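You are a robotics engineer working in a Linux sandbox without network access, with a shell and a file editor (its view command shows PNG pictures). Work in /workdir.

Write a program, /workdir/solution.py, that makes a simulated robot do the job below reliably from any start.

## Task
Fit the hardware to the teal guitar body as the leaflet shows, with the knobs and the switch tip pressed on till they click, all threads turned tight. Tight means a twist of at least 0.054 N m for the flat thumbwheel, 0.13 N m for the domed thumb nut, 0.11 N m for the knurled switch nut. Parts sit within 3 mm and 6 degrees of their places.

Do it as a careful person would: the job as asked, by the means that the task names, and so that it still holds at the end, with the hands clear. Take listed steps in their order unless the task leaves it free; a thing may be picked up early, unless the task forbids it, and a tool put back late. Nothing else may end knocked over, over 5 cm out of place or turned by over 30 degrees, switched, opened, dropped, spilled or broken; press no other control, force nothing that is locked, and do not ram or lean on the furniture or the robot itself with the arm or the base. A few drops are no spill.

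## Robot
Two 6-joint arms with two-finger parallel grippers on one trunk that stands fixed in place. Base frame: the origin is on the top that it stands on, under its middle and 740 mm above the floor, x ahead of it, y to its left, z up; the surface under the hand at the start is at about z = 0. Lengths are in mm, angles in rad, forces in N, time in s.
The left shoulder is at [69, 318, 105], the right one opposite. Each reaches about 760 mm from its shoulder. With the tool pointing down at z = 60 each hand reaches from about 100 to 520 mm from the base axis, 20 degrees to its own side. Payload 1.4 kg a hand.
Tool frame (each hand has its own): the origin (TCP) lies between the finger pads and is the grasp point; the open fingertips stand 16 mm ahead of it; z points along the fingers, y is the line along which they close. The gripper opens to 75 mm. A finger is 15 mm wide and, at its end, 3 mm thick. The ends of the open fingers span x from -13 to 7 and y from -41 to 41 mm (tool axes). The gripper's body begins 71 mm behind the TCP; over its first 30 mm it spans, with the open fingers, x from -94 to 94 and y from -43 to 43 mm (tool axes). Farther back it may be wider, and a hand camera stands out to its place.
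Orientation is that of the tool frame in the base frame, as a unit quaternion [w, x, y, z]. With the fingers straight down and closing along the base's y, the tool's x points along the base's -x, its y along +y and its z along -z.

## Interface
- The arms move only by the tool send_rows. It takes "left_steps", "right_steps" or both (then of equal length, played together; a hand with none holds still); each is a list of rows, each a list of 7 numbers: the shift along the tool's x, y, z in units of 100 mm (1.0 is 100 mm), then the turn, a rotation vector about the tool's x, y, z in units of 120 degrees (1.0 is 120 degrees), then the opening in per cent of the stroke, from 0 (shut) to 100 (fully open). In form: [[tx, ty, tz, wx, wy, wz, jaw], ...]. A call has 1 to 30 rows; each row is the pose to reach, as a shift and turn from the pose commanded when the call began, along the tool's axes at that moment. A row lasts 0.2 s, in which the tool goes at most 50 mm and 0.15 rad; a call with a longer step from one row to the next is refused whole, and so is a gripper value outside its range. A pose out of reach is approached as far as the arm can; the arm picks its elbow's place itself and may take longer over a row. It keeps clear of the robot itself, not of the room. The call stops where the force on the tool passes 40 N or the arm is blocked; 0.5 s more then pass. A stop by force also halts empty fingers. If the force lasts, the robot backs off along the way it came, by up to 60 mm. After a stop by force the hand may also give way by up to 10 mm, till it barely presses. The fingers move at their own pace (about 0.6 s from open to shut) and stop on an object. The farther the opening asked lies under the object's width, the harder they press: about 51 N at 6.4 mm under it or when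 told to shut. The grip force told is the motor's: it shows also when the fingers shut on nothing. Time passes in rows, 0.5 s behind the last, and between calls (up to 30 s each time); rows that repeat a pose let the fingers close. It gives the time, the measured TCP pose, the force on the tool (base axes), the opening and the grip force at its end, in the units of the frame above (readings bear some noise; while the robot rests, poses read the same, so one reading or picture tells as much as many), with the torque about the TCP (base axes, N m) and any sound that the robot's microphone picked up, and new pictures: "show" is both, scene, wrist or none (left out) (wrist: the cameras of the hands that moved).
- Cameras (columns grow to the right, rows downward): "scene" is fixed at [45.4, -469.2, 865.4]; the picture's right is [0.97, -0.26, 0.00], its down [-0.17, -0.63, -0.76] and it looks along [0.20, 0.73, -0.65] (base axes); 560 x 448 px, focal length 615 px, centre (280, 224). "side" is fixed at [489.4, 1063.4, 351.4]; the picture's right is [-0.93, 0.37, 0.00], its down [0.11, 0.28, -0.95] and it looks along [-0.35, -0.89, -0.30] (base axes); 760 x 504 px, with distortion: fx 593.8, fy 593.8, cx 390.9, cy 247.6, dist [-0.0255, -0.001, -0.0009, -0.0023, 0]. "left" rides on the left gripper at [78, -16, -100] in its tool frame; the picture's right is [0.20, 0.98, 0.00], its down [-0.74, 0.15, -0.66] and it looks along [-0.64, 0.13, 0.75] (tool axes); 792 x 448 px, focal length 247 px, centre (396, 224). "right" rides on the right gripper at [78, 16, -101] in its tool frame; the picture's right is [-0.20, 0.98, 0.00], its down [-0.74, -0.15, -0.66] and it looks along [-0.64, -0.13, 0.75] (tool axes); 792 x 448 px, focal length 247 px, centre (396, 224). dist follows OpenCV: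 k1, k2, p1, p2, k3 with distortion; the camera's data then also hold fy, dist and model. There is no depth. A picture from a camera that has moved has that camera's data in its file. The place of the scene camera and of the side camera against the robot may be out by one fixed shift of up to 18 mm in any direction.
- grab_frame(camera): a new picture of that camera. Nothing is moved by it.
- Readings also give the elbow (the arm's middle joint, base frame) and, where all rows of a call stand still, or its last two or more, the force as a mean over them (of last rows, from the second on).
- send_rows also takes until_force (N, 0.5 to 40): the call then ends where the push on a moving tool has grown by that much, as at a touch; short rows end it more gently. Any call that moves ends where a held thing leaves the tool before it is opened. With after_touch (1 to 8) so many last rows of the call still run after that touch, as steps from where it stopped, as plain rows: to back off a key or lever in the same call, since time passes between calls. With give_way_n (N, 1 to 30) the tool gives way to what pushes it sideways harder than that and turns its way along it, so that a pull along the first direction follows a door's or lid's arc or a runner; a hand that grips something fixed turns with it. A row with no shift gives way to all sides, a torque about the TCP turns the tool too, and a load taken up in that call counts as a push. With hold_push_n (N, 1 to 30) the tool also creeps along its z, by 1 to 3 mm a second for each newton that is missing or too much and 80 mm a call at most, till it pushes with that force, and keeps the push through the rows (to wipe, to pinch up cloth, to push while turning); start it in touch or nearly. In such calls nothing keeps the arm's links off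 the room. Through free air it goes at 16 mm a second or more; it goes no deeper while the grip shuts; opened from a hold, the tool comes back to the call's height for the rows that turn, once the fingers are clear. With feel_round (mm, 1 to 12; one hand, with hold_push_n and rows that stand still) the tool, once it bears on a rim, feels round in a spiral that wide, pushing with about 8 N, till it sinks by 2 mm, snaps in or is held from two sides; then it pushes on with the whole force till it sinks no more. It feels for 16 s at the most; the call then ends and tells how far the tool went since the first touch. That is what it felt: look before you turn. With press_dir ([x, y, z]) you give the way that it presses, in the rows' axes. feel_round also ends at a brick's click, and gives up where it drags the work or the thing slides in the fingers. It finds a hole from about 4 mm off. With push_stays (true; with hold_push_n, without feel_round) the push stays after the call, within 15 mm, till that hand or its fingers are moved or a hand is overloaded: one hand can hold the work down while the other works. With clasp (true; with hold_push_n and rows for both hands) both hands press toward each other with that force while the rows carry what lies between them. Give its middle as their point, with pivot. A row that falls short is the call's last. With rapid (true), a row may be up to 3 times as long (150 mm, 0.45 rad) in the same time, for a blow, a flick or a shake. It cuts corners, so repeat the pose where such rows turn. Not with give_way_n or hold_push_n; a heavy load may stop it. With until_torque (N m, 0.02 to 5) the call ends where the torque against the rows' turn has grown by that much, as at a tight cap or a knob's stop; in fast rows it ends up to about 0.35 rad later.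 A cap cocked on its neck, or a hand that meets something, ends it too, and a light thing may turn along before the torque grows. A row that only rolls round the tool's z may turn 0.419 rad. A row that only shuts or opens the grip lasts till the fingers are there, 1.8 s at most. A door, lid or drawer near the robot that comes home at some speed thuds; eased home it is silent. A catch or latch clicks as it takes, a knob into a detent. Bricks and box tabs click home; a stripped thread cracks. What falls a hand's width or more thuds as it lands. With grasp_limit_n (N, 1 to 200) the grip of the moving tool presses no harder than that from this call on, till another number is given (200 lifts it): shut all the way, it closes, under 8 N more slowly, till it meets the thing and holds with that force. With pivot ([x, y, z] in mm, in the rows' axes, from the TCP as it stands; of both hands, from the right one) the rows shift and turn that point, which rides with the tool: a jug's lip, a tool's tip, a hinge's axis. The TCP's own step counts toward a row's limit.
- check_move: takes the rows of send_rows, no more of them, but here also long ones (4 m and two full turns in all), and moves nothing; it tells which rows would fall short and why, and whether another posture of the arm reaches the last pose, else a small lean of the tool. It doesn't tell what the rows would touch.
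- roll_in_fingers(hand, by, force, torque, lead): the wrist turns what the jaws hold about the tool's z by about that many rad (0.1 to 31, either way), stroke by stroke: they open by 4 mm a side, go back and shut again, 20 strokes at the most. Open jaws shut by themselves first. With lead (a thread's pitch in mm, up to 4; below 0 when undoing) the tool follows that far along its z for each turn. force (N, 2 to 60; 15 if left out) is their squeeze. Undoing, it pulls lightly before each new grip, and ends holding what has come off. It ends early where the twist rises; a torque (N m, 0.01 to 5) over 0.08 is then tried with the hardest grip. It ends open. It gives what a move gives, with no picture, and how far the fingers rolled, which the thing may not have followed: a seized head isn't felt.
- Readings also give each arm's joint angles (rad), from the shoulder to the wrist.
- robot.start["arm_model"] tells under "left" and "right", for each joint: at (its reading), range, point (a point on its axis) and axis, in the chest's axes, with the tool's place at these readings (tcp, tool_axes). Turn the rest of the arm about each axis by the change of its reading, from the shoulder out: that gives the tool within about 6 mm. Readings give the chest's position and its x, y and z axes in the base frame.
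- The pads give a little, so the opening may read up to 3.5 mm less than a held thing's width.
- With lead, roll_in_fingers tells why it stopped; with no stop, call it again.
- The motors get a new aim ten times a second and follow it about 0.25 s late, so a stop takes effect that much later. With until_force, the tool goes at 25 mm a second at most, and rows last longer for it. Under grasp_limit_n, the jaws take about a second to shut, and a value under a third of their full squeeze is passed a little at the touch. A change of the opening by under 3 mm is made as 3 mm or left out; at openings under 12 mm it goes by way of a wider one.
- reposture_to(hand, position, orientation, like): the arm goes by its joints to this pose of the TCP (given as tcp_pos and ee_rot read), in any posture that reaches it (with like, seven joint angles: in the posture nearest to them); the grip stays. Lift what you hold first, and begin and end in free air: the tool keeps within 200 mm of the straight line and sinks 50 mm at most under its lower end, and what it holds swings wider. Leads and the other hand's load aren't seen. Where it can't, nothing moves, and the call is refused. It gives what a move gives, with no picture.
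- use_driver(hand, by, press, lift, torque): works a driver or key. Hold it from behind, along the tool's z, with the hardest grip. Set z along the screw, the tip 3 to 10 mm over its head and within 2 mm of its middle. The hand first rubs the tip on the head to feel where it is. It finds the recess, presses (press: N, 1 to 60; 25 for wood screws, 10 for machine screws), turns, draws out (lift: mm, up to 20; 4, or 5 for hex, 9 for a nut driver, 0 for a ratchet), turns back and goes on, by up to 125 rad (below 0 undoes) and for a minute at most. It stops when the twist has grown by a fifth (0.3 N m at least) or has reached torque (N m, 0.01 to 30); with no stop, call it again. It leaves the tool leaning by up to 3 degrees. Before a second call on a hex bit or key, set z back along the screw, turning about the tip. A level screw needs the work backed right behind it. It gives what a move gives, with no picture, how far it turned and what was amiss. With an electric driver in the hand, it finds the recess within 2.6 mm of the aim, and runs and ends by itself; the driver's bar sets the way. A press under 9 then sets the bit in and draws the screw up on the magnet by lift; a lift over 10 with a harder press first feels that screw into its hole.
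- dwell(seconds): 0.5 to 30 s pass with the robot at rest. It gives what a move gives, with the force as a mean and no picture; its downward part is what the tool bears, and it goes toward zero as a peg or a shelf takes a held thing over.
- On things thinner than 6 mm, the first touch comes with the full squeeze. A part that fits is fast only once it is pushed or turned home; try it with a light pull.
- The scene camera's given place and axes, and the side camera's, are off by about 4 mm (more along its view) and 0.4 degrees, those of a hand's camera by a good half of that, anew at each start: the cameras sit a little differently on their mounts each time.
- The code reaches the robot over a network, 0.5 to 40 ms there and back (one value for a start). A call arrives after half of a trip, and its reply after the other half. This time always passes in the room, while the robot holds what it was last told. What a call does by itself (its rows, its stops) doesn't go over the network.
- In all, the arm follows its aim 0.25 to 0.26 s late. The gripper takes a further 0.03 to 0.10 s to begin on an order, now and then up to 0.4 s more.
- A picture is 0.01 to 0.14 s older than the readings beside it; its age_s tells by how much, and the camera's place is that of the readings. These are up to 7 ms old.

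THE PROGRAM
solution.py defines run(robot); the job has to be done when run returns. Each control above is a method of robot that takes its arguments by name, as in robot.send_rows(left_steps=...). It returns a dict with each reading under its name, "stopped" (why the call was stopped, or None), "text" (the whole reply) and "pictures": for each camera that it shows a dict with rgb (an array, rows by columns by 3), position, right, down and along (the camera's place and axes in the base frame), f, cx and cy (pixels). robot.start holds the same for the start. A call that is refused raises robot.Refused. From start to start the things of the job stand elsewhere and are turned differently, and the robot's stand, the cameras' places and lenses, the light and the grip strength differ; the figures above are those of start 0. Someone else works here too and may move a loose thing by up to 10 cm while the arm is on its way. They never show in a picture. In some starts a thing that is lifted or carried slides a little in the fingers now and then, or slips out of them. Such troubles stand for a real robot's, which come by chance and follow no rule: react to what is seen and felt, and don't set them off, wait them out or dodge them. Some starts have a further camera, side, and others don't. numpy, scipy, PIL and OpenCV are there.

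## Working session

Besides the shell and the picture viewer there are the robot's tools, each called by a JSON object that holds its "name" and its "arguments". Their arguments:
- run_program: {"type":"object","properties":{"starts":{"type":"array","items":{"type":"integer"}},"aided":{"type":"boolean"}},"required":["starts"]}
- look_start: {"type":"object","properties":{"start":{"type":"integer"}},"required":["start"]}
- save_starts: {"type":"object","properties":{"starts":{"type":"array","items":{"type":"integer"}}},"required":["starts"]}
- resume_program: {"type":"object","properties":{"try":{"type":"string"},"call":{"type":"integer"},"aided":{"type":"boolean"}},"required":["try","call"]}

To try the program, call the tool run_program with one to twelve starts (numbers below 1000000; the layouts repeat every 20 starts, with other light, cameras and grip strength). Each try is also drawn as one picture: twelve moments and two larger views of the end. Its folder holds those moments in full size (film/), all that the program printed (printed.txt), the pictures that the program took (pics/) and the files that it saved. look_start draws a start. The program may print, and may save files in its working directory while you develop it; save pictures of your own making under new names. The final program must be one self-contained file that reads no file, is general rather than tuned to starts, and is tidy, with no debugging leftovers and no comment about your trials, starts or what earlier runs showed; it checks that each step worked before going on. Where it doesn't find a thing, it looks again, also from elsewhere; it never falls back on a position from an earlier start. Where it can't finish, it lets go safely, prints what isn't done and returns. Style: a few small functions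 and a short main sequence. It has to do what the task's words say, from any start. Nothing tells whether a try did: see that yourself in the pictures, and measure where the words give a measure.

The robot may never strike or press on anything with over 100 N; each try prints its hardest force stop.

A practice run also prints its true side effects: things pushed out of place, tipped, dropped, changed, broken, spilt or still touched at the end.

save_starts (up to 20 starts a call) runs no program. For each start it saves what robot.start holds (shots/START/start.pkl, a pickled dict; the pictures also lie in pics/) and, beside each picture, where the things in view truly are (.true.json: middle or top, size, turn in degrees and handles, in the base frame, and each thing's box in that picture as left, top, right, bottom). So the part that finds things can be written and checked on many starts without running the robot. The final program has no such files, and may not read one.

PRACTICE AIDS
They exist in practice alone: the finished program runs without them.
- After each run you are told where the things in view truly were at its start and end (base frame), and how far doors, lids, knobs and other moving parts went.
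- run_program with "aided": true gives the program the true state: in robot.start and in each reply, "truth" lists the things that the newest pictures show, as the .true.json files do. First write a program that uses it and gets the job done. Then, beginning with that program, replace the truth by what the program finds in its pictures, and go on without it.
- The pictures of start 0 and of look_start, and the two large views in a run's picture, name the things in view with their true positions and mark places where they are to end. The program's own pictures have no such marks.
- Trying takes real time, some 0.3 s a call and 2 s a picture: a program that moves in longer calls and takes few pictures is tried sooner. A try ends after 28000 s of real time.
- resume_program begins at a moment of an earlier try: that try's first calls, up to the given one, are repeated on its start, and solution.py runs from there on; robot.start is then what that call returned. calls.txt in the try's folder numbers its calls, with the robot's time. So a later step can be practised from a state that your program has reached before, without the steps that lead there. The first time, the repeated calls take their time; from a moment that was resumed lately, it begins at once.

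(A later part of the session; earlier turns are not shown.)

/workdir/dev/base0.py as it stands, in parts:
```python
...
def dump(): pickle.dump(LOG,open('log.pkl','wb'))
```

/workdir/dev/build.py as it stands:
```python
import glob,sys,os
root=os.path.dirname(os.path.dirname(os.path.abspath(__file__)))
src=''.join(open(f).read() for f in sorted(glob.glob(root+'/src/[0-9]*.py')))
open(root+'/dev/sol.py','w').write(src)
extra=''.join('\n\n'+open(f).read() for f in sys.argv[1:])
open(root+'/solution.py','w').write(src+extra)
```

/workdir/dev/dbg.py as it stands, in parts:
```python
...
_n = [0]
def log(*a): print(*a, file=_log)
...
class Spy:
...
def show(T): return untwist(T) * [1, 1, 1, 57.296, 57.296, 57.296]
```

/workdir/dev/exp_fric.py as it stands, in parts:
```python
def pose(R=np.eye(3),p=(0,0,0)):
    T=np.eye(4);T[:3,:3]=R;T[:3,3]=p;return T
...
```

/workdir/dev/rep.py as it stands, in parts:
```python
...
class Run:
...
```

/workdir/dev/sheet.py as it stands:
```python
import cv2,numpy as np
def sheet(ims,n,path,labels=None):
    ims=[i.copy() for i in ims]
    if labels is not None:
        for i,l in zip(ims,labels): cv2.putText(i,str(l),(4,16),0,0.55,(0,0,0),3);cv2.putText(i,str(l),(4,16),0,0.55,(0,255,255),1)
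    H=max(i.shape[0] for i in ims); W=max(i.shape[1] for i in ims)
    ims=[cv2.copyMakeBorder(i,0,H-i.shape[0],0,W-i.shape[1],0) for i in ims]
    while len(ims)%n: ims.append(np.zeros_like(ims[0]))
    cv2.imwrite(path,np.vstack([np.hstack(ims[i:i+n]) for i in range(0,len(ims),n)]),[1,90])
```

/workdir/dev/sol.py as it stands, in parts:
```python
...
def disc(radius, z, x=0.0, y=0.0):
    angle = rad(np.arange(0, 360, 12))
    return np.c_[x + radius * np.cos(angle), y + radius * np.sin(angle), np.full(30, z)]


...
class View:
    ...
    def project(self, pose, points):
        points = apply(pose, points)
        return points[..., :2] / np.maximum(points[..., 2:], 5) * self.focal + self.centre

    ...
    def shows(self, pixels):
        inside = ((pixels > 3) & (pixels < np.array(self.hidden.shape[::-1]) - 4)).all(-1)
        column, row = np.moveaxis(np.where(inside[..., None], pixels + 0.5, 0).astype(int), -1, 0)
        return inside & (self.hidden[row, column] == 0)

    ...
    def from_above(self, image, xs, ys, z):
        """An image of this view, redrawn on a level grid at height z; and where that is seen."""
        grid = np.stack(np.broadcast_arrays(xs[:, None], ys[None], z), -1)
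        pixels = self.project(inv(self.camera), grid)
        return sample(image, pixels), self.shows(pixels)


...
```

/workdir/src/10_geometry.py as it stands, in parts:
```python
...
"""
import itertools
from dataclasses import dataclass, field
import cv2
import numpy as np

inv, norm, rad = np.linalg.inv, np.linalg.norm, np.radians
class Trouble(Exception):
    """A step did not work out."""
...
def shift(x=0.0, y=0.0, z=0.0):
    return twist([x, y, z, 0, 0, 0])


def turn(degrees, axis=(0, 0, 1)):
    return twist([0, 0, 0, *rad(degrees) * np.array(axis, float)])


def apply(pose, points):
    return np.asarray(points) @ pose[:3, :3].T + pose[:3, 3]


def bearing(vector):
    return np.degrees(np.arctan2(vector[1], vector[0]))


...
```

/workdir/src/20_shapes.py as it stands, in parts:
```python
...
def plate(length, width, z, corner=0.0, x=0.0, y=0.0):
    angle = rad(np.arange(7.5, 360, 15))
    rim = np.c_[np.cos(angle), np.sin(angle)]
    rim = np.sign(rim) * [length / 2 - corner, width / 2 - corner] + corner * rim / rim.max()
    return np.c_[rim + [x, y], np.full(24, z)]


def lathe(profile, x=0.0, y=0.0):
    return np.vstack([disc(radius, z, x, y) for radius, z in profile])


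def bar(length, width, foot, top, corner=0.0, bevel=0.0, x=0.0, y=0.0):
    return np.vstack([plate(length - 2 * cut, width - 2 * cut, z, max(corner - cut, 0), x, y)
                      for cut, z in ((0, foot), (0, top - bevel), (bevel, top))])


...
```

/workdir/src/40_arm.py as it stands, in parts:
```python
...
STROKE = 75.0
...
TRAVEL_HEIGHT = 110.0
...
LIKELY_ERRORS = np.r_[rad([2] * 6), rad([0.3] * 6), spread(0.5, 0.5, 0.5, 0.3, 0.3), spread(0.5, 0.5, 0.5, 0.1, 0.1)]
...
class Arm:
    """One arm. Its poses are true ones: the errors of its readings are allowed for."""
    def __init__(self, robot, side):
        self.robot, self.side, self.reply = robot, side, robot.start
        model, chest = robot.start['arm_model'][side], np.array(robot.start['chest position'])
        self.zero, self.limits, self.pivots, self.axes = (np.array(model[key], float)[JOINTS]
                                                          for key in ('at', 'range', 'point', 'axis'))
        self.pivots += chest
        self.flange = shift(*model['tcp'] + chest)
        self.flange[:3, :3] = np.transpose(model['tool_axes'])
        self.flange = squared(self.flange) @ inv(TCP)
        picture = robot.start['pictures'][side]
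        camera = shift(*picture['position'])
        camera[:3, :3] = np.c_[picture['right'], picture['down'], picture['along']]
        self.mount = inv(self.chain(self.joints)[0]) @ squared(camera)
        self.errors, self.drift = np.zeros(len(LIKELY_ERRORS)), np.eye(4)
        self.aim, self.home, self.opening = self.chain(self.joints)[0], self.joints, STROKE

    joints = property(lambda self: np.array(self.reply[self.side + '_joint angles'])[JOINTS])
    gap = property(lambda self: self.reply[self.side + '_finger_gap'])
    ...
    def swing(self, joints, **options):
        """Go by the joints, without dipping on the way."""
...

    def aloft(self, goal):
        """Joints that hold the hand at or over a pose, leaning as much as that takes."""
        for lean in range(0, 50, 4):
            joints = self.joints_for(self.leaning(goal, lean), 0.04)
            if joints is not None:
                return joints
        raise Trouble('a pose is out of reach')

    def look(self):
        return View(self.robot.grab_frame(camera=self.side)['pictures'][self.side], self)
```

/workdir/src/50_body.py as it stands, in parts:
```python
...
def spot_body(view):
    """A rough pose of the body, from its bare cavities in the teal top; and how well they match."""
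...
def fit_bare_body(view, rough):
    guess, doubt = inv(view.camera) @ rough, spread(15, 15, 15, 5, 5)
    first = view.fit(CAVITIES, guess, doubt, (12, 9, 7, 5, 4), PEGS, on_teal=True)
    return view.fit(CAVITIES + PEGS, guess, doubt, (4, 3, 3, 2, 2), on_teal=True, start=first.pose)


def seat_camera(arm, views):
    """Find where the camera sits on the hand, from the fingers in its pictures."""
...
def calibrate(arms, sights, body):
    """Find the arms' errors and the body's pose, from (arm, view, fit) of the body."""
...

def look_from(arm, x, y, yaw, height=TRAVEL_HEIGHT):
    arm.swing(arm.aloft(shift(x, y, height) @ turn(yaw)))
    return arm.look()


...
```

View /workdir/view/a.jpg

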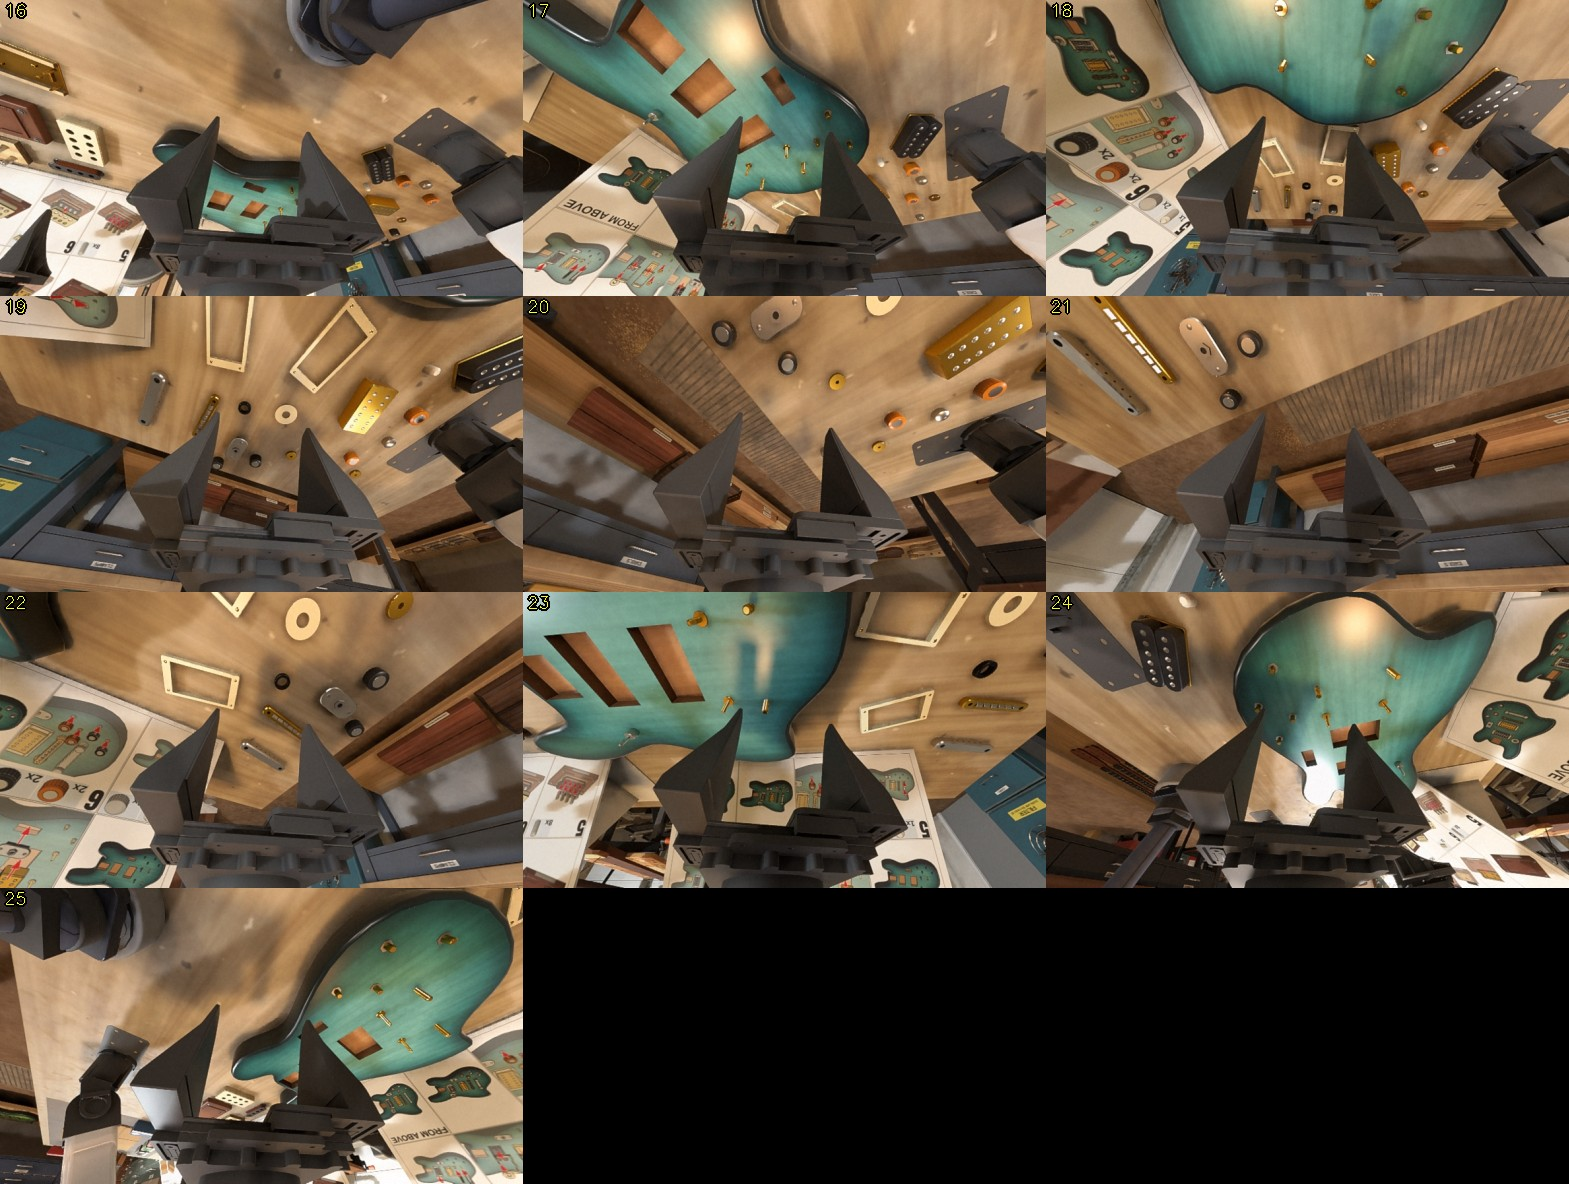

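```bash
cd /workdir/src && python3 - <<'EOF'
s=open('50_body.py').read()
a=s.index("def look_from")
s=s[:a]+'''def look_from(arm, radius, out, roll, height=TRAVEL_HEIGHT + 10):
    """A view from a place given by its distance and direction from the arm's foot."""
    arm.travel(arm.aloft(shift(*arm.foot, height) @ turn(out) @ shift(radius) @ turn(roll)))
    return arm.look()


def sight_body(view):
    match, rough = spot_body(view)
    fit = fit_bare_body(view, rough)
    return fit if match > 0.3 and fit.support > 0.55 and fit.edges > 150 else None


def find_body(arms):
    """Look for the body with one hand after the other, and return its rough pose."""
    for out, arm in itertools.product((-40, -10, -65), arms):
        view = look_from(arm, 270, out * np.sign(arm.foot[1]), 0)
        fit = sight_body(view)
        if fit:
            return view.camera @ fit.pose
    raise Trouble('the teal body was not found')


def study_body(arms, body):
    """Look at the body from several sides with each hand, and calibrate the arms by it."""
    sights = []
    for arm in arms:
        middle, views = apply(body, [-10, -10, 0])[:2] - arm.foot, []
        for roll, back in ((-95, 30), (-50, 40), (0, 130), (0, 20), (50, 40), (95, 30)):
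            place = middle - apply(turn(bearing(middle) + roll), [back, 0, 0])[:2]
            views.append(look_from(arm, min(norm(place), 460), bearing(place), roll))
        seat_camera(arm, views)
        fits = [(arm, view, sight_body(view)) for view in views]
        sights += [sight for sight in fits if sight[2]]
    return calibrate(arms, sights, body)
'''
open('50_body.py','w').write(s)
s=open('40_arm.py').read()
s=s.replace('''    def aloft(self, goal):''','''    def travel(self, joints):
        """Swing through free air, with the other arm out of the way."""
        if abs(self.partner.joints - self.partner.home).max() > 0.1:
            self.partner.swing(self.partner.home)
        return self.swing(joints)

    def aloft(self, goal):''')
s=s.replace("self.joints, STROKE\n","self.joints, STROKE\n        self.partner = None\n")
open('40_arm.py','w').write(s)
EOF
cat > ../dev/e_survey.py <<'EOF'
def run(robot):
    robot = Spy(robot)
    pickle.dump({k: v for k, v in robot.start.items() if k != 'pictures'} | {'pictures': {s: robot.start['pictures'][s] for s in ('left', 'right')}}, open('start.pkl', 'wb'))
    arms = [Arm(robot, s) for s in ('left', 'right')]
    arms[0].partner, arms[1].partner = arms[::-1]
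    body = find_body(arms); log('rough', show(body))
    body = study_body(arms[::-1], body); print('body', show(body))
    for a in arms: log(a.side, (a.errors / LIKELY_ERRORS).reshape(4, 6))
    pickle.dump((body, [(a.errors, a.mount) for a in arms], _n[0]), open('cal.pkl', 'wb'))
    a = arms[0]
    for r, out, roll in [(240, -65, 0), (330, -35, 0), (220, -20, 0), (380, -5, 0), (230, 15, 0), (380, 20, 0), (240, 50, 0), (200, 60, 90), (230, 25, 90), (210, -10, 90), (210, -50, 90)]:
        look_from(a, r, out, roll)
EOF
cd ../dev && python3 build.py dbg.py e_survey.py && python3 -c "import sol"
```

```text
(no output)
```

{"name": "run_program", "arguments": {"starts": [21,22,24,25,27,28,29,30]}}

```text
start 21: the program ran to its end; ended at 61 s after 52 calls; force stops 0; side effects: none; picture: runs/012_start21/film.png
truly, at the start (base frame, mm): open black pickup middle [122.0, 154.0, 13.0], turned -6.0 degrees; cream pickup ring middle [328.0, 217.0, 4.0], turned 0.0 degrees; covered gold pickup middle [240.0, 247.0, 13.0], turned 18.0 degrees; cream pickup ring middle [448.0, 229.0, 4.0], turned -16.0 degrees; saddle bridge middle [413.0, 403.0, 7.0], turned 0.0 degrees; tailpiece middle [463.0, 357.0, 7.0], turned 4.0 degrees; jack plate middle [372.0, 429.0, 9.0], turned -78.0 degrees; cream switch washer middle [313.0, 318.0, 2.0], turned -82.0 degrees; flat thumbwheel middle [155.0, 419.0, 3.0], turned -91.0 degrees; domed thumb nut middle [129.0, 373.0, 7.0], turned -78.0 degrees; flat thumbwheel middle [143.0, 242.0, 3.0], turned -115.0 degrees; domed thumb nut middle [169.0, 370.0, 7.0], turned -89.0 degrees; black knob middle [278.0, 366.0, 8.0], turned -89.0 degrees; black knob middle [416.0, 329.0, 8.0], turned -91.0 degrees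; orange knob middle [163.0, 310.0, 8.0], turned -84.0 degrees; orange knob middle [251.0, 318.0, 8.0], turned -100.0 degrees
truly, at the end (base frame, mm): open black pickup middle [122.0, 154.0, 13.0], turned -6.0 degrees; cream pickup ring middle [328.0, 217.0, 4.0], turned 0.0 degrees; covered gold pickup middle [240.0, 247.0, 13.0], turned 18.0 degrees; cream pickup ring middle [448.0, 229.0, 4.0], turned -16.0 degrees; saddle bridge middle [413.0, 403.0, 7.0], turned 0.0 degrees; tailpiece middle [463.0, 357.0, 7.0], turned 4.0 degrees; jack plate middle [372.0, 429.0, 9.0], turned -78.0 degrees; cream switch washer middle [313.0, 318.0, 2.0], turned -82.0 degrees; flat thumbwheel middle [155.0, 419.0, 3.0], turned -91.0 degrees; domed thumb nut middle [129.0, 373.0, 7.0], turned -78.0 degrees; flat thumbwheel middle [143.0, 242.0, 3.0], turned -115.0 degrees; domed thumb nut middle [169.0, 370.0, 7.0], turned -89.0 degrees; black knob middle [278.0, 366.0, 8.0], turned -89.0 degrees; black knob middle [416.0, 329.0, 8.0], turned -91.0 degrees; orange knob middle [163.0, 310.0, 8.0], turned -84.0 degrees; orange knob middle [251.0, 318.0, 8.0], turned -100.0 degrees
body [347.3  -27.08  44.27   0.     0.     1.43]

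start 22: the program ran to its end; ended at 62 s after 52 calls; force stops 0; side effects: none; picture: runs/012_start22/film.png
truly, at the start (base frame, mm): open black pickup middle [107.0, 16.0, 13.0], turned 7.0 degrees; cream pickup ring middle [360.0, 103.0, 4.0], turned 8.0 degrees; covered gold pickup middle [171.0, 132.0, 13.0], turned 35.0 degrees; cream pickup ring middle [467.0, 128.0, 4.0], turned 1.0 degrees; saddle bridge middle [428.0, 312.0, 7.0], turned -10.0 degrees; tailpiece middle [489.0, 291.0, 7.0], turned 19.0 degrees; jack plate middle [369.0, 322.0, 9.0], turned -94.0 degrees; cream switch washer middle [249.0, 95.0, 2.0], turned -99.0 degrees; flat thumbwheel middle [256.0, 293.0, 3.0], turned -124.0 degrees; domed thumb nut middle [173.0, 299.0, 7.0], turned -105.0 degrees; flat thumbwheel middle [128.0, 264.0, 3.0], turned -80.0 degrees; domed thumb nut middle [269.0, 152.0, 7.0], turned -103.0 degrees; black knob middle [378.0, 225.0, 8.0], turned -60.0 degrees; black knob middle [304.0, 303.0, 8.0], turned -90.0 degrees; orange knob middle [125.0, 217.0, 8.0], turned -110.0 degrees; orange knob middle [235.0, 237.0, 8.0], turned -86.0 degrees
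truly, at the end (base frame, mm): open black pickup middle [107.0, 16.0, 13.0], turned 7.0 degrees; cream pickup ring middle [360.0, 103.0, 4.0], turned 8.0 degrees; covered gold pickup middle [171.0, 132.0, 13.0], turned 35.0 degrees; cream pickup ring middle [467.0, 128.0, 4.0], turned 1.0 degrees; saddle bridge middle [428.0, 312.0, 7.0], turned -10.0 degrees; tailpiece middle [489.0, 291.0, 7.0], turned 19.0 degrees; jack plate middle [369.0, 322.0, 9.0], turned -94.0 degrees; cream switch washer middle [249.0, 95.0, 2.0], turned -99.0 degrees; flat thumbwheel middle [256.0, 293.0, 3.0], turned -124.0 degrees; domed thumb nut middle [173.0, 299.0, 7.0], turned -105.0 degrees; flat thumbwheel middle [128.0, 264.0, 3.0], turned -80.0 degrees; domed thumb nut middle [269.0, 152.0, 7.0], turned -103.0 degrees; black knob middle [378.0, 225.0, 8.0], turned -60.0 degrees; black knob middle [304.0, 303.0, 8.0], turned -90.0 degrees; orange knob middle [125.0, 217.0, 8.0], turned -110.0 degrees; orange knob middle [235.0, 237.0, 8.0], turned -86.0 degrees
body [ 335.99 -136.74   43.72    0.      0.     -0.18]

start 24: the program ran to its end; ended at 61 s after 52 calls; force stops 0; side effects: none; picture: runs/012_start24/film.png
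truly, at the start (base frame, mm): open black pickup middle [138.0, 200.0, 13.0], turned -27.0 degrees; cream pickup ring middle [365.0, 208.0, 4.0], turned -11.0 degrees; covered gold pickup middle [286.0, 235.0, 13.0], turned 19.0 degrees; cream pickup ring middle [453.0, 217.0, 4.0], turned -12.0 degrees; saddle bridge middle [436.0, 411.0, 7.0], turned 3.0 degrees; tailpiece middle [527.0, 359.0, 7.0], turned 19.0 degrees; jack plate middle [387.0, 425.0, 9.0], turned -72.0 degrees; cream switch washer middle [364.0, 296.0, 2.0], turned -95.0 degrees; flat thumbwheel middle [278.0, 389.0, 3.0], turned -93.0 degrees; domed thumb nut middle [148.0, 370.0, 7.0], turned -81.0 degrees; flat thumbwheel middle [133.0, 323.0, 3.0], turned -66.0 degrees; domed thumb nut middle [221.0, 238.0, 7.0], turned -62.0 degrees; black knob middle [198.0, 368.0, 8.0], turned -54.0 degrees; black knob middle [393.0, 343.0, 8.0], turned -93.0 degrees; orange knob middle [211.0, 301.0, 8.0], turned -84.0 degrees; orange knob middle [254.0, 316.0, 8.0], turned -95.0 degrees
truly, at the end (base frame, mm): open black pickup middle [138.0, 200.0, 13.0], turned -27.0 degrees; cream pickup ring middle [365.0, 208.0, 4.0], turned -11.0 degrees; covered gold pickup middle [286.0, 235.0, 13.0], turned 19.0 degrees; cream pickup ring middle [453.0, 217.0, 4.0], turned -12.0 degrees; saddle bridge middle [436.0, 411.0, 7.0], turned 3.0 degrees; tailpiece middle [527.0, 359.0, 7.0], turned 19.0 degrees; jack plate middle [387.0, 425.0, 9.0], turned -72.0 degrees; cream switch washer middle [364.0, 296.0, 2.0], turned -95.0 degrees; flat thumbwheel middle [278.0, 389.0, 3.0], turned -93.0 degrees; domed thumb nut middle [148.0, 370.0, 7.0], turned -81.0 degrees; flat thumbwheel middle [133.0, 323.0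, 3.0], turned -66.0 degrees; domed thumb nut middle [221.0, 238.0, 7.0], turned -62.0 degrees; black knob middle [198.0, 368.0, 8.0], turned -54.0 degrees; black knob middle [393.0, 343.0, 8.0], turned -93.0 degrees; orange knob middle [211.0, 301.0, 8.0], turned -84.0 degrees; orange knob middle [254.0, 316.0, 8.0], turned -95.0 degrees
body [348.16 -40.25  44.03   0.     0.    -1.35]

start 25: the program ran to its end; ended at 62 s after 50 calls; force stops 0; side effects: none; picture: runs/012_start25/film.png
truly, at the start (base frame, mm): open black pickup middle [108.0, 154.0, 13.0], turned 34.0 degrees; cream pickup ring middle [333.0, 285.0, 4.0], turned -3.0 degrees; covered gold pickup middle [187.0, 289.0, 13.0], turned 29.0 degrees; cream pickup ring middle [406.0, 265.0, 4.0], turned 7.0 degrees; saddle bridge middle [438.0, 387.0, 7.0], turned -14.0 degrees; tailpiece middle [526.0, 447.0, 7.0], turned 8.0 degrees; jack plate middle [376.0, 452.0, 9.0], turned -89.0 degrees; cream switch washer middle [282.0, 370.0, 2.0], turned -106.0 degrees; flat thumbwheel middle [144.0, 460.0, 3.0], turned -117.0 degrees; domed thumb nut middle [153.0, 393.0, 7.0], turned -58.0 degrees; flat thumbwheel middle [226.0, 421.0, 3.0], turned -77.0 degrees; domed thumb nut middle [279.0, 303.0, 7.0], turned -102.0 degrees; black knob middle [236.0, 465.0, 8.0], turned -94.0 degrees; black knob middle [294.0, 462.0, 8.0], turned -126.0 degrees; orange knob middle [229.0, 369.0, 8.0], turned -93.0 degrees; orange knob middle [269.0, 241.0, 8.0], turned -95.0 degrees
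truly, at the end (base frame, mm): open black pickup middle [108.0, 154.0, 13.0], turned 34.0 degrees; cream pickup ring middle [333.0, 285.0, 4.0], turned -3.0 degrees; covered gold pickup middle [187.0, 289.0, 13.0], turned 29.0 degrees; cream pickup ring middle [406.0, 265.0, 4.0], turned 7.0 degrees; saddle bridge middle [438.0, 387.0, 7.0], turned -14.0 degrees; tailpiece middle [526.0, 447.0, 7.0], turned 8.0 degrees; jack plate middle [376.0, 452.0, 9.0], turned -89.0 degrees; cream switch washer middle [282.0, 370.0, 2.0], turned -106.0 degrees; flat thumbwheel middle [144.0, 460.0, 3.0], turned -117.0 degrees; domed thumb nut middle [153.0, 393.0, 7.0], turned -58.0 degrees; flat thumbwheel middle [226.0, 421.0, 3.0], turned -77.0 degrees; domed thumb nut middle [279.0, 303.0, 7.0], turned -102.0 degrees; black knob middle [236.0, 465.0, 8.0], turned -94.0 degrees; black knob middle [294.0, 462.0, 8.0], turned -126.0 degrees; orange knob middle [229.0, 369.0, 8.0], turned -93.0 degrees; orange knob middle [269.0, 241.0, 8.0], turned -95.0 degrees
body [343.72  25.79  44.16   0.     0.     1.71]

start 27: the program ran to its end; ended at 60 s after 52 calls; force stops 0; side effects: none; picture: runs/012_start27/film.png
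truly, at the start (base frame, mm): open black pickup middle [119.0, 60.0, 13.0], turned -32.0 degrees; cream pickup ring middle [383.0, 137.0, 4.0], turned 7.0 degrees; covered gold pickup middle [255.0, 149.0, 13.0], turned -24.0 degrees; cream pickup ring middle [462.0, 114.0, 4.0], turned 2.0 degrees; saddle bridge middle [482.0, 302.0, 7.0], turned -30.0 degrees; tailpiece middle [569.0, 272.0, 7.0], turned 11.0 degrees; jack plate middle [390.0, 272.0, 9.0], turned -87.0 degrees; cream switch washer middle [328.0, 217.0, 2.0], turned -90.0 degrees; flat thumbwheel middle [253.0, 331.0, 3.0], turned -107.0 degrees; domed thumb nut middle [168.0, 255.0, 7.0], turned -61.0 degrees; flat thumbwheel middle [202.0, 299.0, 3.0], turned -114.0 degrees; domed thumb nut middle [325.0, 159.0, 7.0], turned -80.0 degrees; black knob middle [248.0, 282.0, 8.0], turned -88.0 degrees; black knob middle [313.0, 270.0, 8.0], turned -74.0 degrees; orange knob middle [84.0, 152.0, 8.0], turned -88.0 degrees; orange knob middle [218.0, 227.0, 8.0], turned -96.0 degrees
truly, at the end (base frame, mm): open black pickup middle [119.0, 60.0, 13.0], turned -32.0 degrees; cream pickup ring middle [383.0, 137.0, 4.0], turned 7.0 degrees; covered gold pickup middle [255.0, 149.0, 13.0], turned -24.0 degrees; cream pickup ring middle [462.0, 114.0, 4.0], turned 2.0 degrees; saddle bridge middle [482.0, 302.0, 7.0], turned -30.0 degrees; tailpiece middle [569.0, 272.0, 7.0], turned 11.0 degrees; jack plate middle [390.0, 272.0, 9.0], turned -87.0 degrees; cream switch washer middle [328.0, 217.0, 2.0], turned -90.0 degrees; flat thumbwheel middle [253.0, 331.0, 3.0], turned -107.0 degrees; domed thumb nut middle [168.0, 255.0, 7.0], turned -61.0 degrees; flat thumbwheel middle [202.0, 299.0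, 3.0], turned -114.0 degrees; domed thumb nut middle [325.0, 159.0, 7.0], turned -80.0 degrees; black knob middle [248.0, 282.0, 8.0], turned -88.0 degrees; black knob middle [313.0, 270.0, 8.0], turned -74.0 degrees; orange knob middle [84.0, 152.0, 8.0], turned -88.0 degrees; orange knob middle [218.0, 227.0, 8.0], turned -96.0 degrees
body [ 350.66 -134.69   44.12    0.      0.     -0.14]

start 28: the program ran to its end; ended at 62 s after 50 calls; force stops 0; side effects: none; picture: runs/012_start28/film.png
truly, at the start (base frame, mm): open black pickup middle [143.0, 205.0, 13.0], turned -3.0 degrees; cream pickup ring middle [354.0, 305.0, 4.0], turned 15.0 degrees; covered gold pickup middle [258.0, 329.0, 13.0], turned 18.0 degrees; cream pickup ring middle [443.0, 316.0, 4.0], turned -22.0 degrees; saddle bridge middle [449.0, 461.0, 7.0], turned -30.0 degrees; tailpiece middle [525.0, 463.0, 7.0], turned 6.0 degrees; jack plate middle [375.0, 499.0, 9.0], turned -82.0 degrees; cream switch washer middle [207.0, 442.0, 2.0], turned -106.0 degrees; flat thumbwheel middle [199.0, 515.0, 3.0], turned -82.0 degrees; domed thumb nut middle [258.0, 517.0, 7.0], turned -88.0 degrees; flat thumbwheel middle [147.0, 434.0, 3.0], turned -83.0 degrees; domed thumb nut middle [270.0, 476.0, 7.0], turned -83.0 degrees; black knob middle [302.0, 520.0, 8.0], turned -82.0 degrees; black knob middle [330.0, 469.0, 8.0], turned -91.0 degrees; orange knob middle [99.0, 410.0, 8.0], turned -62.0 degrees; orange knob middle [178.0, 347.0, 8.0], turned -63.0 degrees
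truly, at the end (base frame, mm): open black pickup middle [143.0, 205.0, 13.0], turned -3.0 degrees; cream pickup ring middle [354.0, 305.0, 4.0], turned 15.0 degrees; covered gold pickup middle [258.0, 329.0, 13.0], turned 18.0 degrees; cream pickup ring middle [443.0, 316.0, 4.0], turned -22.0 degrees; saddle bridge middle [449.0, 461.0, 7.0], turned -30.0 degrees; tailpiece middle [525.0, 463.0, 7.0], turned 6.0 degrees; jack plate middle [375.0, 499.0, 9.0], turned -82.0 degrees; cream switch washer middle [207.0, 442.0, 2.0], turned -106.0 degrees; flat thumbwheel middle [199.0, 515.0, 3.0], turned -82.0 degrees; domed thumb nut middle [258.0, 517.0, 7.0], turned -88.0 degrees; flat thumbwheel middle [147.0, 434.0, 3.0], turned -83.0 degrees; domed thumb nut middle [270.0, 476.0, 7.0], turned -83.0 degrees; black knob middle [302.0, 520.0, 8.0], turned -82.0 degrees; black knob middle [330.0, 469.0, 8.0], turned -91.0 degrees; orange knob middle [99.0, 410.0, 8.0], turned -62.0 degrees; orange knob middle [178.0, 347.0, 8.0], turned -63.0 degrees
body [344.08  65.73  43.69   0.     0.     0.37]

start 29: the program ran to its end; ended at 61 s after 52 calls; force stops 0; side effects: none; picture: runs/012_start29/film.png
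truly, at the start (base frame, mm): open black pickup middle [149.0, 83.0, 13.0], turned -11.0 degrees; cream pickup ring middle [379.0, 99.0, 4.0], turned 4.0 degrees; covered gold pickup middle [280.0, 122.0, 13.0], turned -31.0 degrees; cream pickup ring middle [456.0, 161.0, 4.0], turned 3.0 degrees; saddle bridge middle [520.0, 275.0, 7.0], turned 0.0 degrees; tailpiece middle [463.0, 274.0, 7.0], turned 1.0 degrees; jack plate middle [391.0, 293.0, 9.0], turned -83.0 degrees; cream switch washer middle [334.0, 228.0, 2.0], turned -85.0 degrees; flat thumbwheel middle [280.0, 283.0, 3.0], turned -116.0 degrees; domed thumb nut middle [174.0, 315.0, 7.0], turned -70.0 degrees; flat thumbwheel middle [137.0, 228.0, 3.0], turned -94.0 degrees; domed thumb nut middle [211.0, 169.0, 7.0], turned -122.0 degrees; black knob middle [285.0, 342.0, 8.0], turned -77.0 degrees; black knob middle [385.0, 223.0, 8.0], turned -110.0 degrees; orange knob middle [216.0, 249.0, 8.0], turned -109.0 degrees; orange knob middle [274.0, 205.0, 8.0], turned -91.0 degrees
truly, at the end (base frame, mm): open black pickup middle [149.0, 83.0, 13.0], turned -11.0 degrees; cream pickup ring middle [379.0, 99.0, 4.0], turned 4.0 degrees; covered gold pickup middle [280.0, 122.0, 13.0], turned -31.0 degrees; cream pickup ring middle [456.0, 161.0, 4.0], turned 3.0 degrees; saddle bridge middle [520.0, 275.0, 7.0], turned 0.0 degrees; tailpiece middle [463.0, 274.0, 7.0], turned 1.0 degrees; jack plate middle [391.0, 293.0, 9.0], turned -83.0 degrees; cream switch washer middle [334.0, 228.0, 2.0], turned -85.0 degrees; flat thumbwheel middle [280.0, 283.0, 3.0], turned -116.0 degrees; domed thumb nut middle [174.0, 315.0, 7.0], turned -70.0 degrees; flat thumbwheel middle [137.0, 228.0, 3.0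], turned -94.0 degrees; domed thumb nut middle [211.0, 169.0, 7.0], turned -122.0 degrees; black knob middle [285.0, 342.0, 8.0], turned -77.0 degrees; black knob middle [385.0, 223.0, 8.0], turned -110.0 degrees; orange knob middle [216.0, 249.0, 8.0], turned -109.0 degrees; orange knob middle [274.0, 205.0, 8.0], turned -91.0 degrees
body [ 346.63 -134.73   43.99    0.      0.     -0.22]

start 30: the program ran to its end; ended at 62 s after 50 calls; force stops 0; side effects: none; picture: runs/012_start30/film.png
truly, at the start (base frame, mm): open black pickup middle [137.0, 215.0, 13.0], turned 4.0 degrees; cream pickup ring middle [383.0, 333.0, 4.0], turned 6.0 degrees; covered gold pickup middle [312.0, 300.0, 13.0], turned -6.0 degrees; cream pickup ring middle [469.0, 323.0, 4.0], turned -4.0 degrees; saddle bridge middle [421.0, 445.0, 7.0], turned 5.0 degrees; tailpiece middle [474.0, 486.0, 7.0], turned 15.0 degrees; jack plate middle [374.0, 470.0, 9.0], turned -89.0 degrees; cream switch washer middle [243.0, 319.0, 2.0], turned -87.0 degrees; flat thumbwheel middle [126.0, 519.0, 3.0], turned -52.0 degrees; domed thumb nut middle [170.0, 530.0, 7.0], turned -94.0 degrees; flat thumbwheel middle [127.0, 467.0, 3.0], turned -58.0 degrees; domed thumb nut middle [298.0, 371.0, 7.0], turned -106.0 degrees; black knob middle [272.0, 468.0, 8.0], turned -123.0 degrees; black knob middle [321.0, 479.0, 8.0], turned -88.0 degrees; orange knob middle [143.0, 336.0, 8.0], turned -83.0 degrees; orange knob middle [238.0, 410.0, 8.0], turned -111.0 degrees
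truly, at the end (base frame, mm): open black pickup middle [137.0, 215.0, 13.0], turned 4.0 degrees; cream pickup ring middle [383.0, 333.0, 4.0], turned 6.0 degrees; covered gold pickup middle [312.0, 300.0, 13.0], turned -6.0 degrees; cream pickup ring middle [469.0, 323.0, 4.0], turned -4.0 degrees; saddle bridge middle [421.0, 445.0, 7.0], turned 5.0 degrees; tailpiece middle [474.0, 486.0, 7.0], turned 15.0 degrees; jack plate middle [374.0, 470.0, 9.0], turned -89.0 degrees; cream switch washer middle [243.0, 319.0, 2.0], turned -87.0 degrees; flat thumbwheel middle [126.0, 519.0, 3.0], turned -52.0 degrees; domed thumb nut middle [170.0, 530.0, 7.0], turned -94.0 degrees; flat thumbwheel middle [127.0, 467.0, 3.0], turned -58.0 degrees; domed thumb nut middle [298.0, 371.0, 7.0], turned -106.0 degrees; black knob middle [272.0, 468.0, 8.0], turned -123.0 degrees; black knob middle [321.0, 479.0, 8.0], turned -88.0 degrees; orange knob middle [143.0, 336.0, 8.0], turned -83.0 degrees; orange knob middle [238.0, 410.0, 8.0], turned -111.0 degrees
body [343.69  55.02  43.8    0.     0.    -1.46]
```

```bash
cd /workdir/dev && cat >> rep.py <<'EOF'
import json
NAMES={'open black pickup':'black pickup','cream pickup ring':'ring','covered gold pickup':'gold pickup','saddle bridge':'bridge','tailpiece':'tailpiece','jack plate':'jack plate','cream switch washer':'washer','flat thumbwheel':'thumbwheel','domed thumb nut':'domed nut','black knob':'black knob','orange knob':'orange knob'}
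def truth(start):
    out={}
    for f in glob.glob(f'../shots/{start%20}/pics/*.true.json'):
        for t in json.load(open(f))['things']:
            if t['name'] in NAMES: out[(t['name'],*t['centre'])]=(NAMES[t['name']],shift(*t['centre'][:2])@turn(t['yaw']+(90 if t['size'][1]>t['size'][0]+5 else 0)),t['size'][2])
    return list(out.values())
SURV=[f'012_start{s}' for s in(21,22,24,25,27,28,29,30)]+['011_start3','011_start6']
def startof(R):return int(R.dir.split('start')[-1])
EOF
cat > t4.py <<'EOF'
from rep import *
rows=[]
for name in SURV:
    R=Run(name);V=[R.view(k) for k in range(R.ncal+1,R.n+1)];T=truth(startof(R));row=[]
    for kind,n in(('domed nut',3),('thumbwheel',2),('washer',1),('tailpiece',2),('bridge',1),('jack plate',1),('ring',1),('gold pickup',1)):
        c=[]
        for k,P,h in T:
            if k!=kind:continue
            for v in V:
                if v.shows(v.project(inv(v.camera)@P,disc(14,h))).all():c.append((norm(v.camera[:2,3]-P[:2,3]),v,P,h))
        c.sort(key=lambda x:x[0]);r=20 if kind in('domed nut','thumbwheel') else 28 if kind=='washer' else 60
        for i in range(n):
            if i>=len(c):row.append(np.zeros((130,130,3),np.uint8));continue
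            _,v,P,h=c[i];g=np.linspace(-r,r,130);im,_=v.from_above(v.rgb[:,:,::-1].copy(),P[0,3]-g,P[1,3]-g,h);row.append(im)
    rows.append(np.hstack(row))
cv2.imwrite('../view/a.jpg',np.vstack(rows),[1,92])
EOF
python3 t4.py
```

```text
(no output)
```

View /workdir/view/a.jpg

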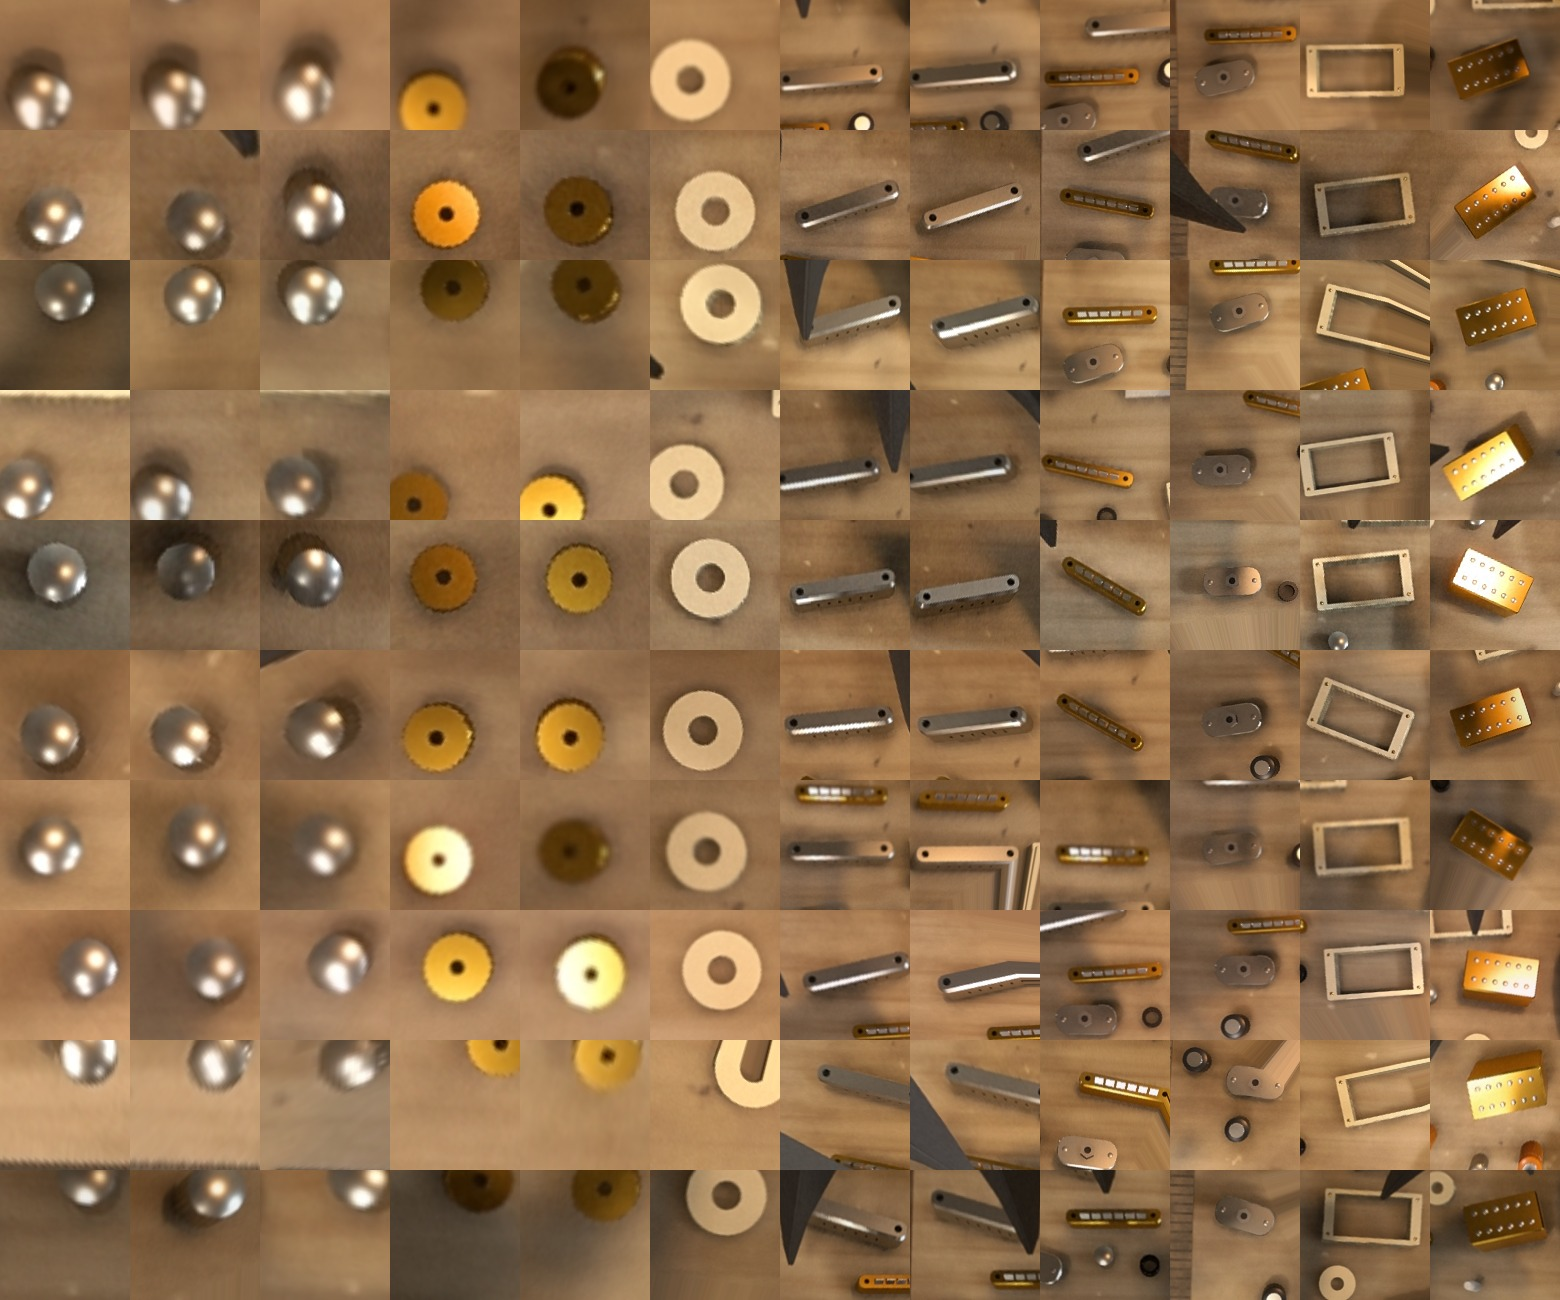

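```bash
cd /workdir/src && cat >> 20_shapes.py <<'EOF'


@dataclass(eq=False)
class Kind:
    """A kind of part."""
    name: str
    size: tuple             # length, width and height
    shape: list             # the outlines that a camera can rely on
    face: list              # its level outlines as seen from above, all at about one height
    light: tuple = (-9, 9)  # range of its brightness against the table's, as a logarithm
    warmth: tuple = (-9, 9)  # the same for its ratio of red to blue

    round = property(lambda self: self.size[0] == self.size[1])


def poles(z):
    return [disc(2.6, z, x, y) for x in range(-25, 26, 10) for y in (-9, 9)]


def holes(radius, z, apart):
    return [disc(radius, z, x) for x in (-apart / 2, apart / 2)]


def knob(name, **colour):
    return Kind(name, (23.6, 23.6, 16), [lathe([(11.8, 0), (11.8, 13), (11.4, 15)]), disc(7.1, 16)],
                [disc(11.6, 15), disc(7.1, 15)], **colour)


BOBBINS = [bar(68, 18.6, 2.5, 25.3, 8.7, 0.5, 0, y) for y in (-9.2, 9.2)]
JACK = Kind('jack plate', (55, 28, 18), [bar(55.4, 28, 12.6, 14.6, 12.4, 0.7), disc(2.9, 18)],
            [plate(55, 28, 14.5, 12.4), disc(2.9, 14.5)])
GOLD_PICKUP = Kind('gold pickup', (70, 38, 26), [bar(70, 37.8, 0, 25, 2.6, 1.5), *poles(25.3)],
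                   [plate(69, 37, 25, 2), *poles(25)])
BLACK_PICKUP = Kind('black pickup', (70, 38, 26), [bar(69.6, 37.6, 0, 2.5, 1.5), *BOBBINS, *poles(25.7)],
                    [plate(68, 37, 25.4, 8.7), *poles(25.4)])
WASHER = Kind('washer', (34, 34, 4), [lathe([(17.1, 0), (17.1, 4)]), disc(6.2, 4)], [disc(17, 4), disc(6.2, 4)])
WHEEL = Kind('thumbwheel', (21, 21, 6), [lathe([(10.6, 0), (10.6, 5.2), (10, 5.8)]), disc(2.1, 5.8)],
             [disc(10.5, 5.6), disc(2.1, 5.6)])
RING = Kind('ring', (90, 48, 8), [bar(90, 47.8, 0, 7.6, 1.3), plate(71.5, 39.3, 7.6)],
            [plate(90, 48, 7.6, 1.3), plate(71.5, 39.3, 7.6)])
NUT = Kind('switch nut', (19.5, 19.5, 6), [lathe([(9.7, 0), (9.7, 5.8)])], [disc(9.7, 3), disc(5.6, 3)])
TAILPIECE = Kind('tailpiece', (102, 18, 14), [bar(102, 18, 11.5, 14, 7, 2.4), *holes(3.3, 14, 82)],
                 [plate(101, 17, 13.5, 7), *holes(3.3, 13.5, 82)])
BRIDGE = Kind('bridge', (90, 14, 13), [bar(90, 13.8, 0, 10, 6, 1), *holes(2.3, 10, 74)],
              [plate(90, 14, 10, 6), *holes(2.3, 10, 74)])
TIP = Kind('switch tip', (10.4, 10.4, 16), [lathe([(5.2, 0), (5.2, 13.2), (3.5, 16)])], [disc(5.2, 13)])
DOME = Kind('domed nut', (18, 18, 13), [lathe([(8.8, 8), (8, 9.7), (6, 11.5), (3, 12.7), (0.5, 13)])], [disc(8.8, 9)])
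ORANGE_KNOB, BLACK_KNOB = knob('orange knob'), knob('black knob')
KINDS = [JACK, GOLD_PICKUP, BLACK_PICKUP, WASHER, WHEEL, RING, NUT, TAILPIECE, BRIDGE, TIP, DOME, ORANGE_KNOB, BLACK_KNOB]
EOF
cat > 60_parts.py <<'EOF'


# ------------------------------------------------------------------ finding loose parts

CELL = 1.25


def tones(colour):
    """Brightness, warmth (red to blue) and greenness of colours, as logarithms."""
    mix = np.float32([[0.3, 0.5, 0.2], [1, 0, -1], [-0.5, 1, -0.5]])
    return np.log(colour + np.float32(12)) @ mix.T


def grain(image, faint):
    """The direction of the edges in an image, as complex numbers of twice its angle and a size up to 1."""
    down, across = (cv2.Sobel(image, cv2.CV_32F, *order, scale=1 / 8).reshape(*image.shape[:2], -1)
                    for order in ((0, 1), (1, 0)))
    return ((across + 1j * down) ** 2).sum(2) / ((across ** 2 + down ** 2).sum(2) + faint ** 2)


@functools.lru_cache(None)
def stencil(kind, yaw):
    """The grain of a part's face."""
    half = int(np.hypot(*kind.size[:2]) / 2 / CELL) + 4
    image = np.zeros((4 * (2 * half + 1),) * 2, np.float32)
    for k, outline in enumerate(kind.face):
        corners = (apply(turn(yaw), outline)[:, 1::-1] / CELL + half) * 4 + 1.5
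        cv2.fillConvexPoly(image, np.round(corners * 16).astype(np.int32), 0 if k else 1, shift=4)
    lines = grain(cv2.resize(cv2.GaussianBlur(image, (0, 0), 1.5), None, fx=0.25, fy=0.25, interpolation=cv2.INTER_AREA), 0.3)
    return lines / abs(lines).sum()


def likely_places(view, kind, centre, reach, count):
    """Poses on the table at which a kind's face matches the view best."""
    xs, ys = (np.arange(-reach, reach, CELL) + middle for middle in centre)
    colour, seen = view.from_above(view.image, xs, ys, kind.face[0][0, 2])
    lines = grain(tones(colour) * np.float32([1, 1.5, 1.5]), 0.025) * cv2.erode(seen.astype(np.uint8), np.ones((3, 3)))
    yaws = [0] if kind.round else range(0, 180, 4)
    size = [cv2.getOptimalDFTSize(n) for n in lines.shape]
    spectrum, matches = fft.fft2(lines.astype(np.complex64), size), []
    for yaw in yaws:
        half = len(stencil(kind, yaw)) // 2
        match = fft.ifft2(spectrum * fft.fft2(stencil(kind, yaw).astype(np.complex64), size).conj()).real
        matches.append(np.roll(match, (half, half), (0, 1))[:len(xs), :len(ys)])
    best, which = np.max(matches, axis=0), np.argmax(matches, axis=0)
    peaks = np.argwhere((best == cv2.dilate(best, np.ones((9, 9)))) & (best > 0.2))
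    peaks = sorted(peaks, key=lambda peak: -best[tuple(peak)])[:count]
    return [(best[i, j], shift(xs[i], ys[j]) @ turn(yaws[which[i, j]])) for i, j in peaks]
EOF
sed -i 's/^import itertools/import functools\nimport itertools/; s/^import numpy as np/import numpy as np\nfrom scipy import fft/' 10_geometry.py
cd ../dev && python3 build.py && cat > det1.py <<'EOF'
from rep import *
from multiprocessing import Pool
cv2.setNumThreads(1)
def job(name):
    R=Run(name);out=[]
    for k in range(R.ncal+1,R.n+1):
        v=R.view(k);c=v.camera[:2,3]+120*v.camera[:2,2]/norm(v.camera[:2,2])
        for kind in KINDS:
            if kind is BLACK_KNOB:pl=last
            else:last=pl=likely_places(v,kind,c,250,8 if kind.round else 4)
            for m,P in pl:out.append((k,kind.name,m,P))
    return out
if __name__=='__main__':
    t=time.time()
    with Pool(2) as p:D=dict(zip(SURV,p.map(job,SURV)))
    print(time.time()-t);pickle.dump(D,open('det1.pkl','wb'))
EOF
OMP_NUM_THREADS=1 python3 det1.py
```

```text
108.69417095184326
```

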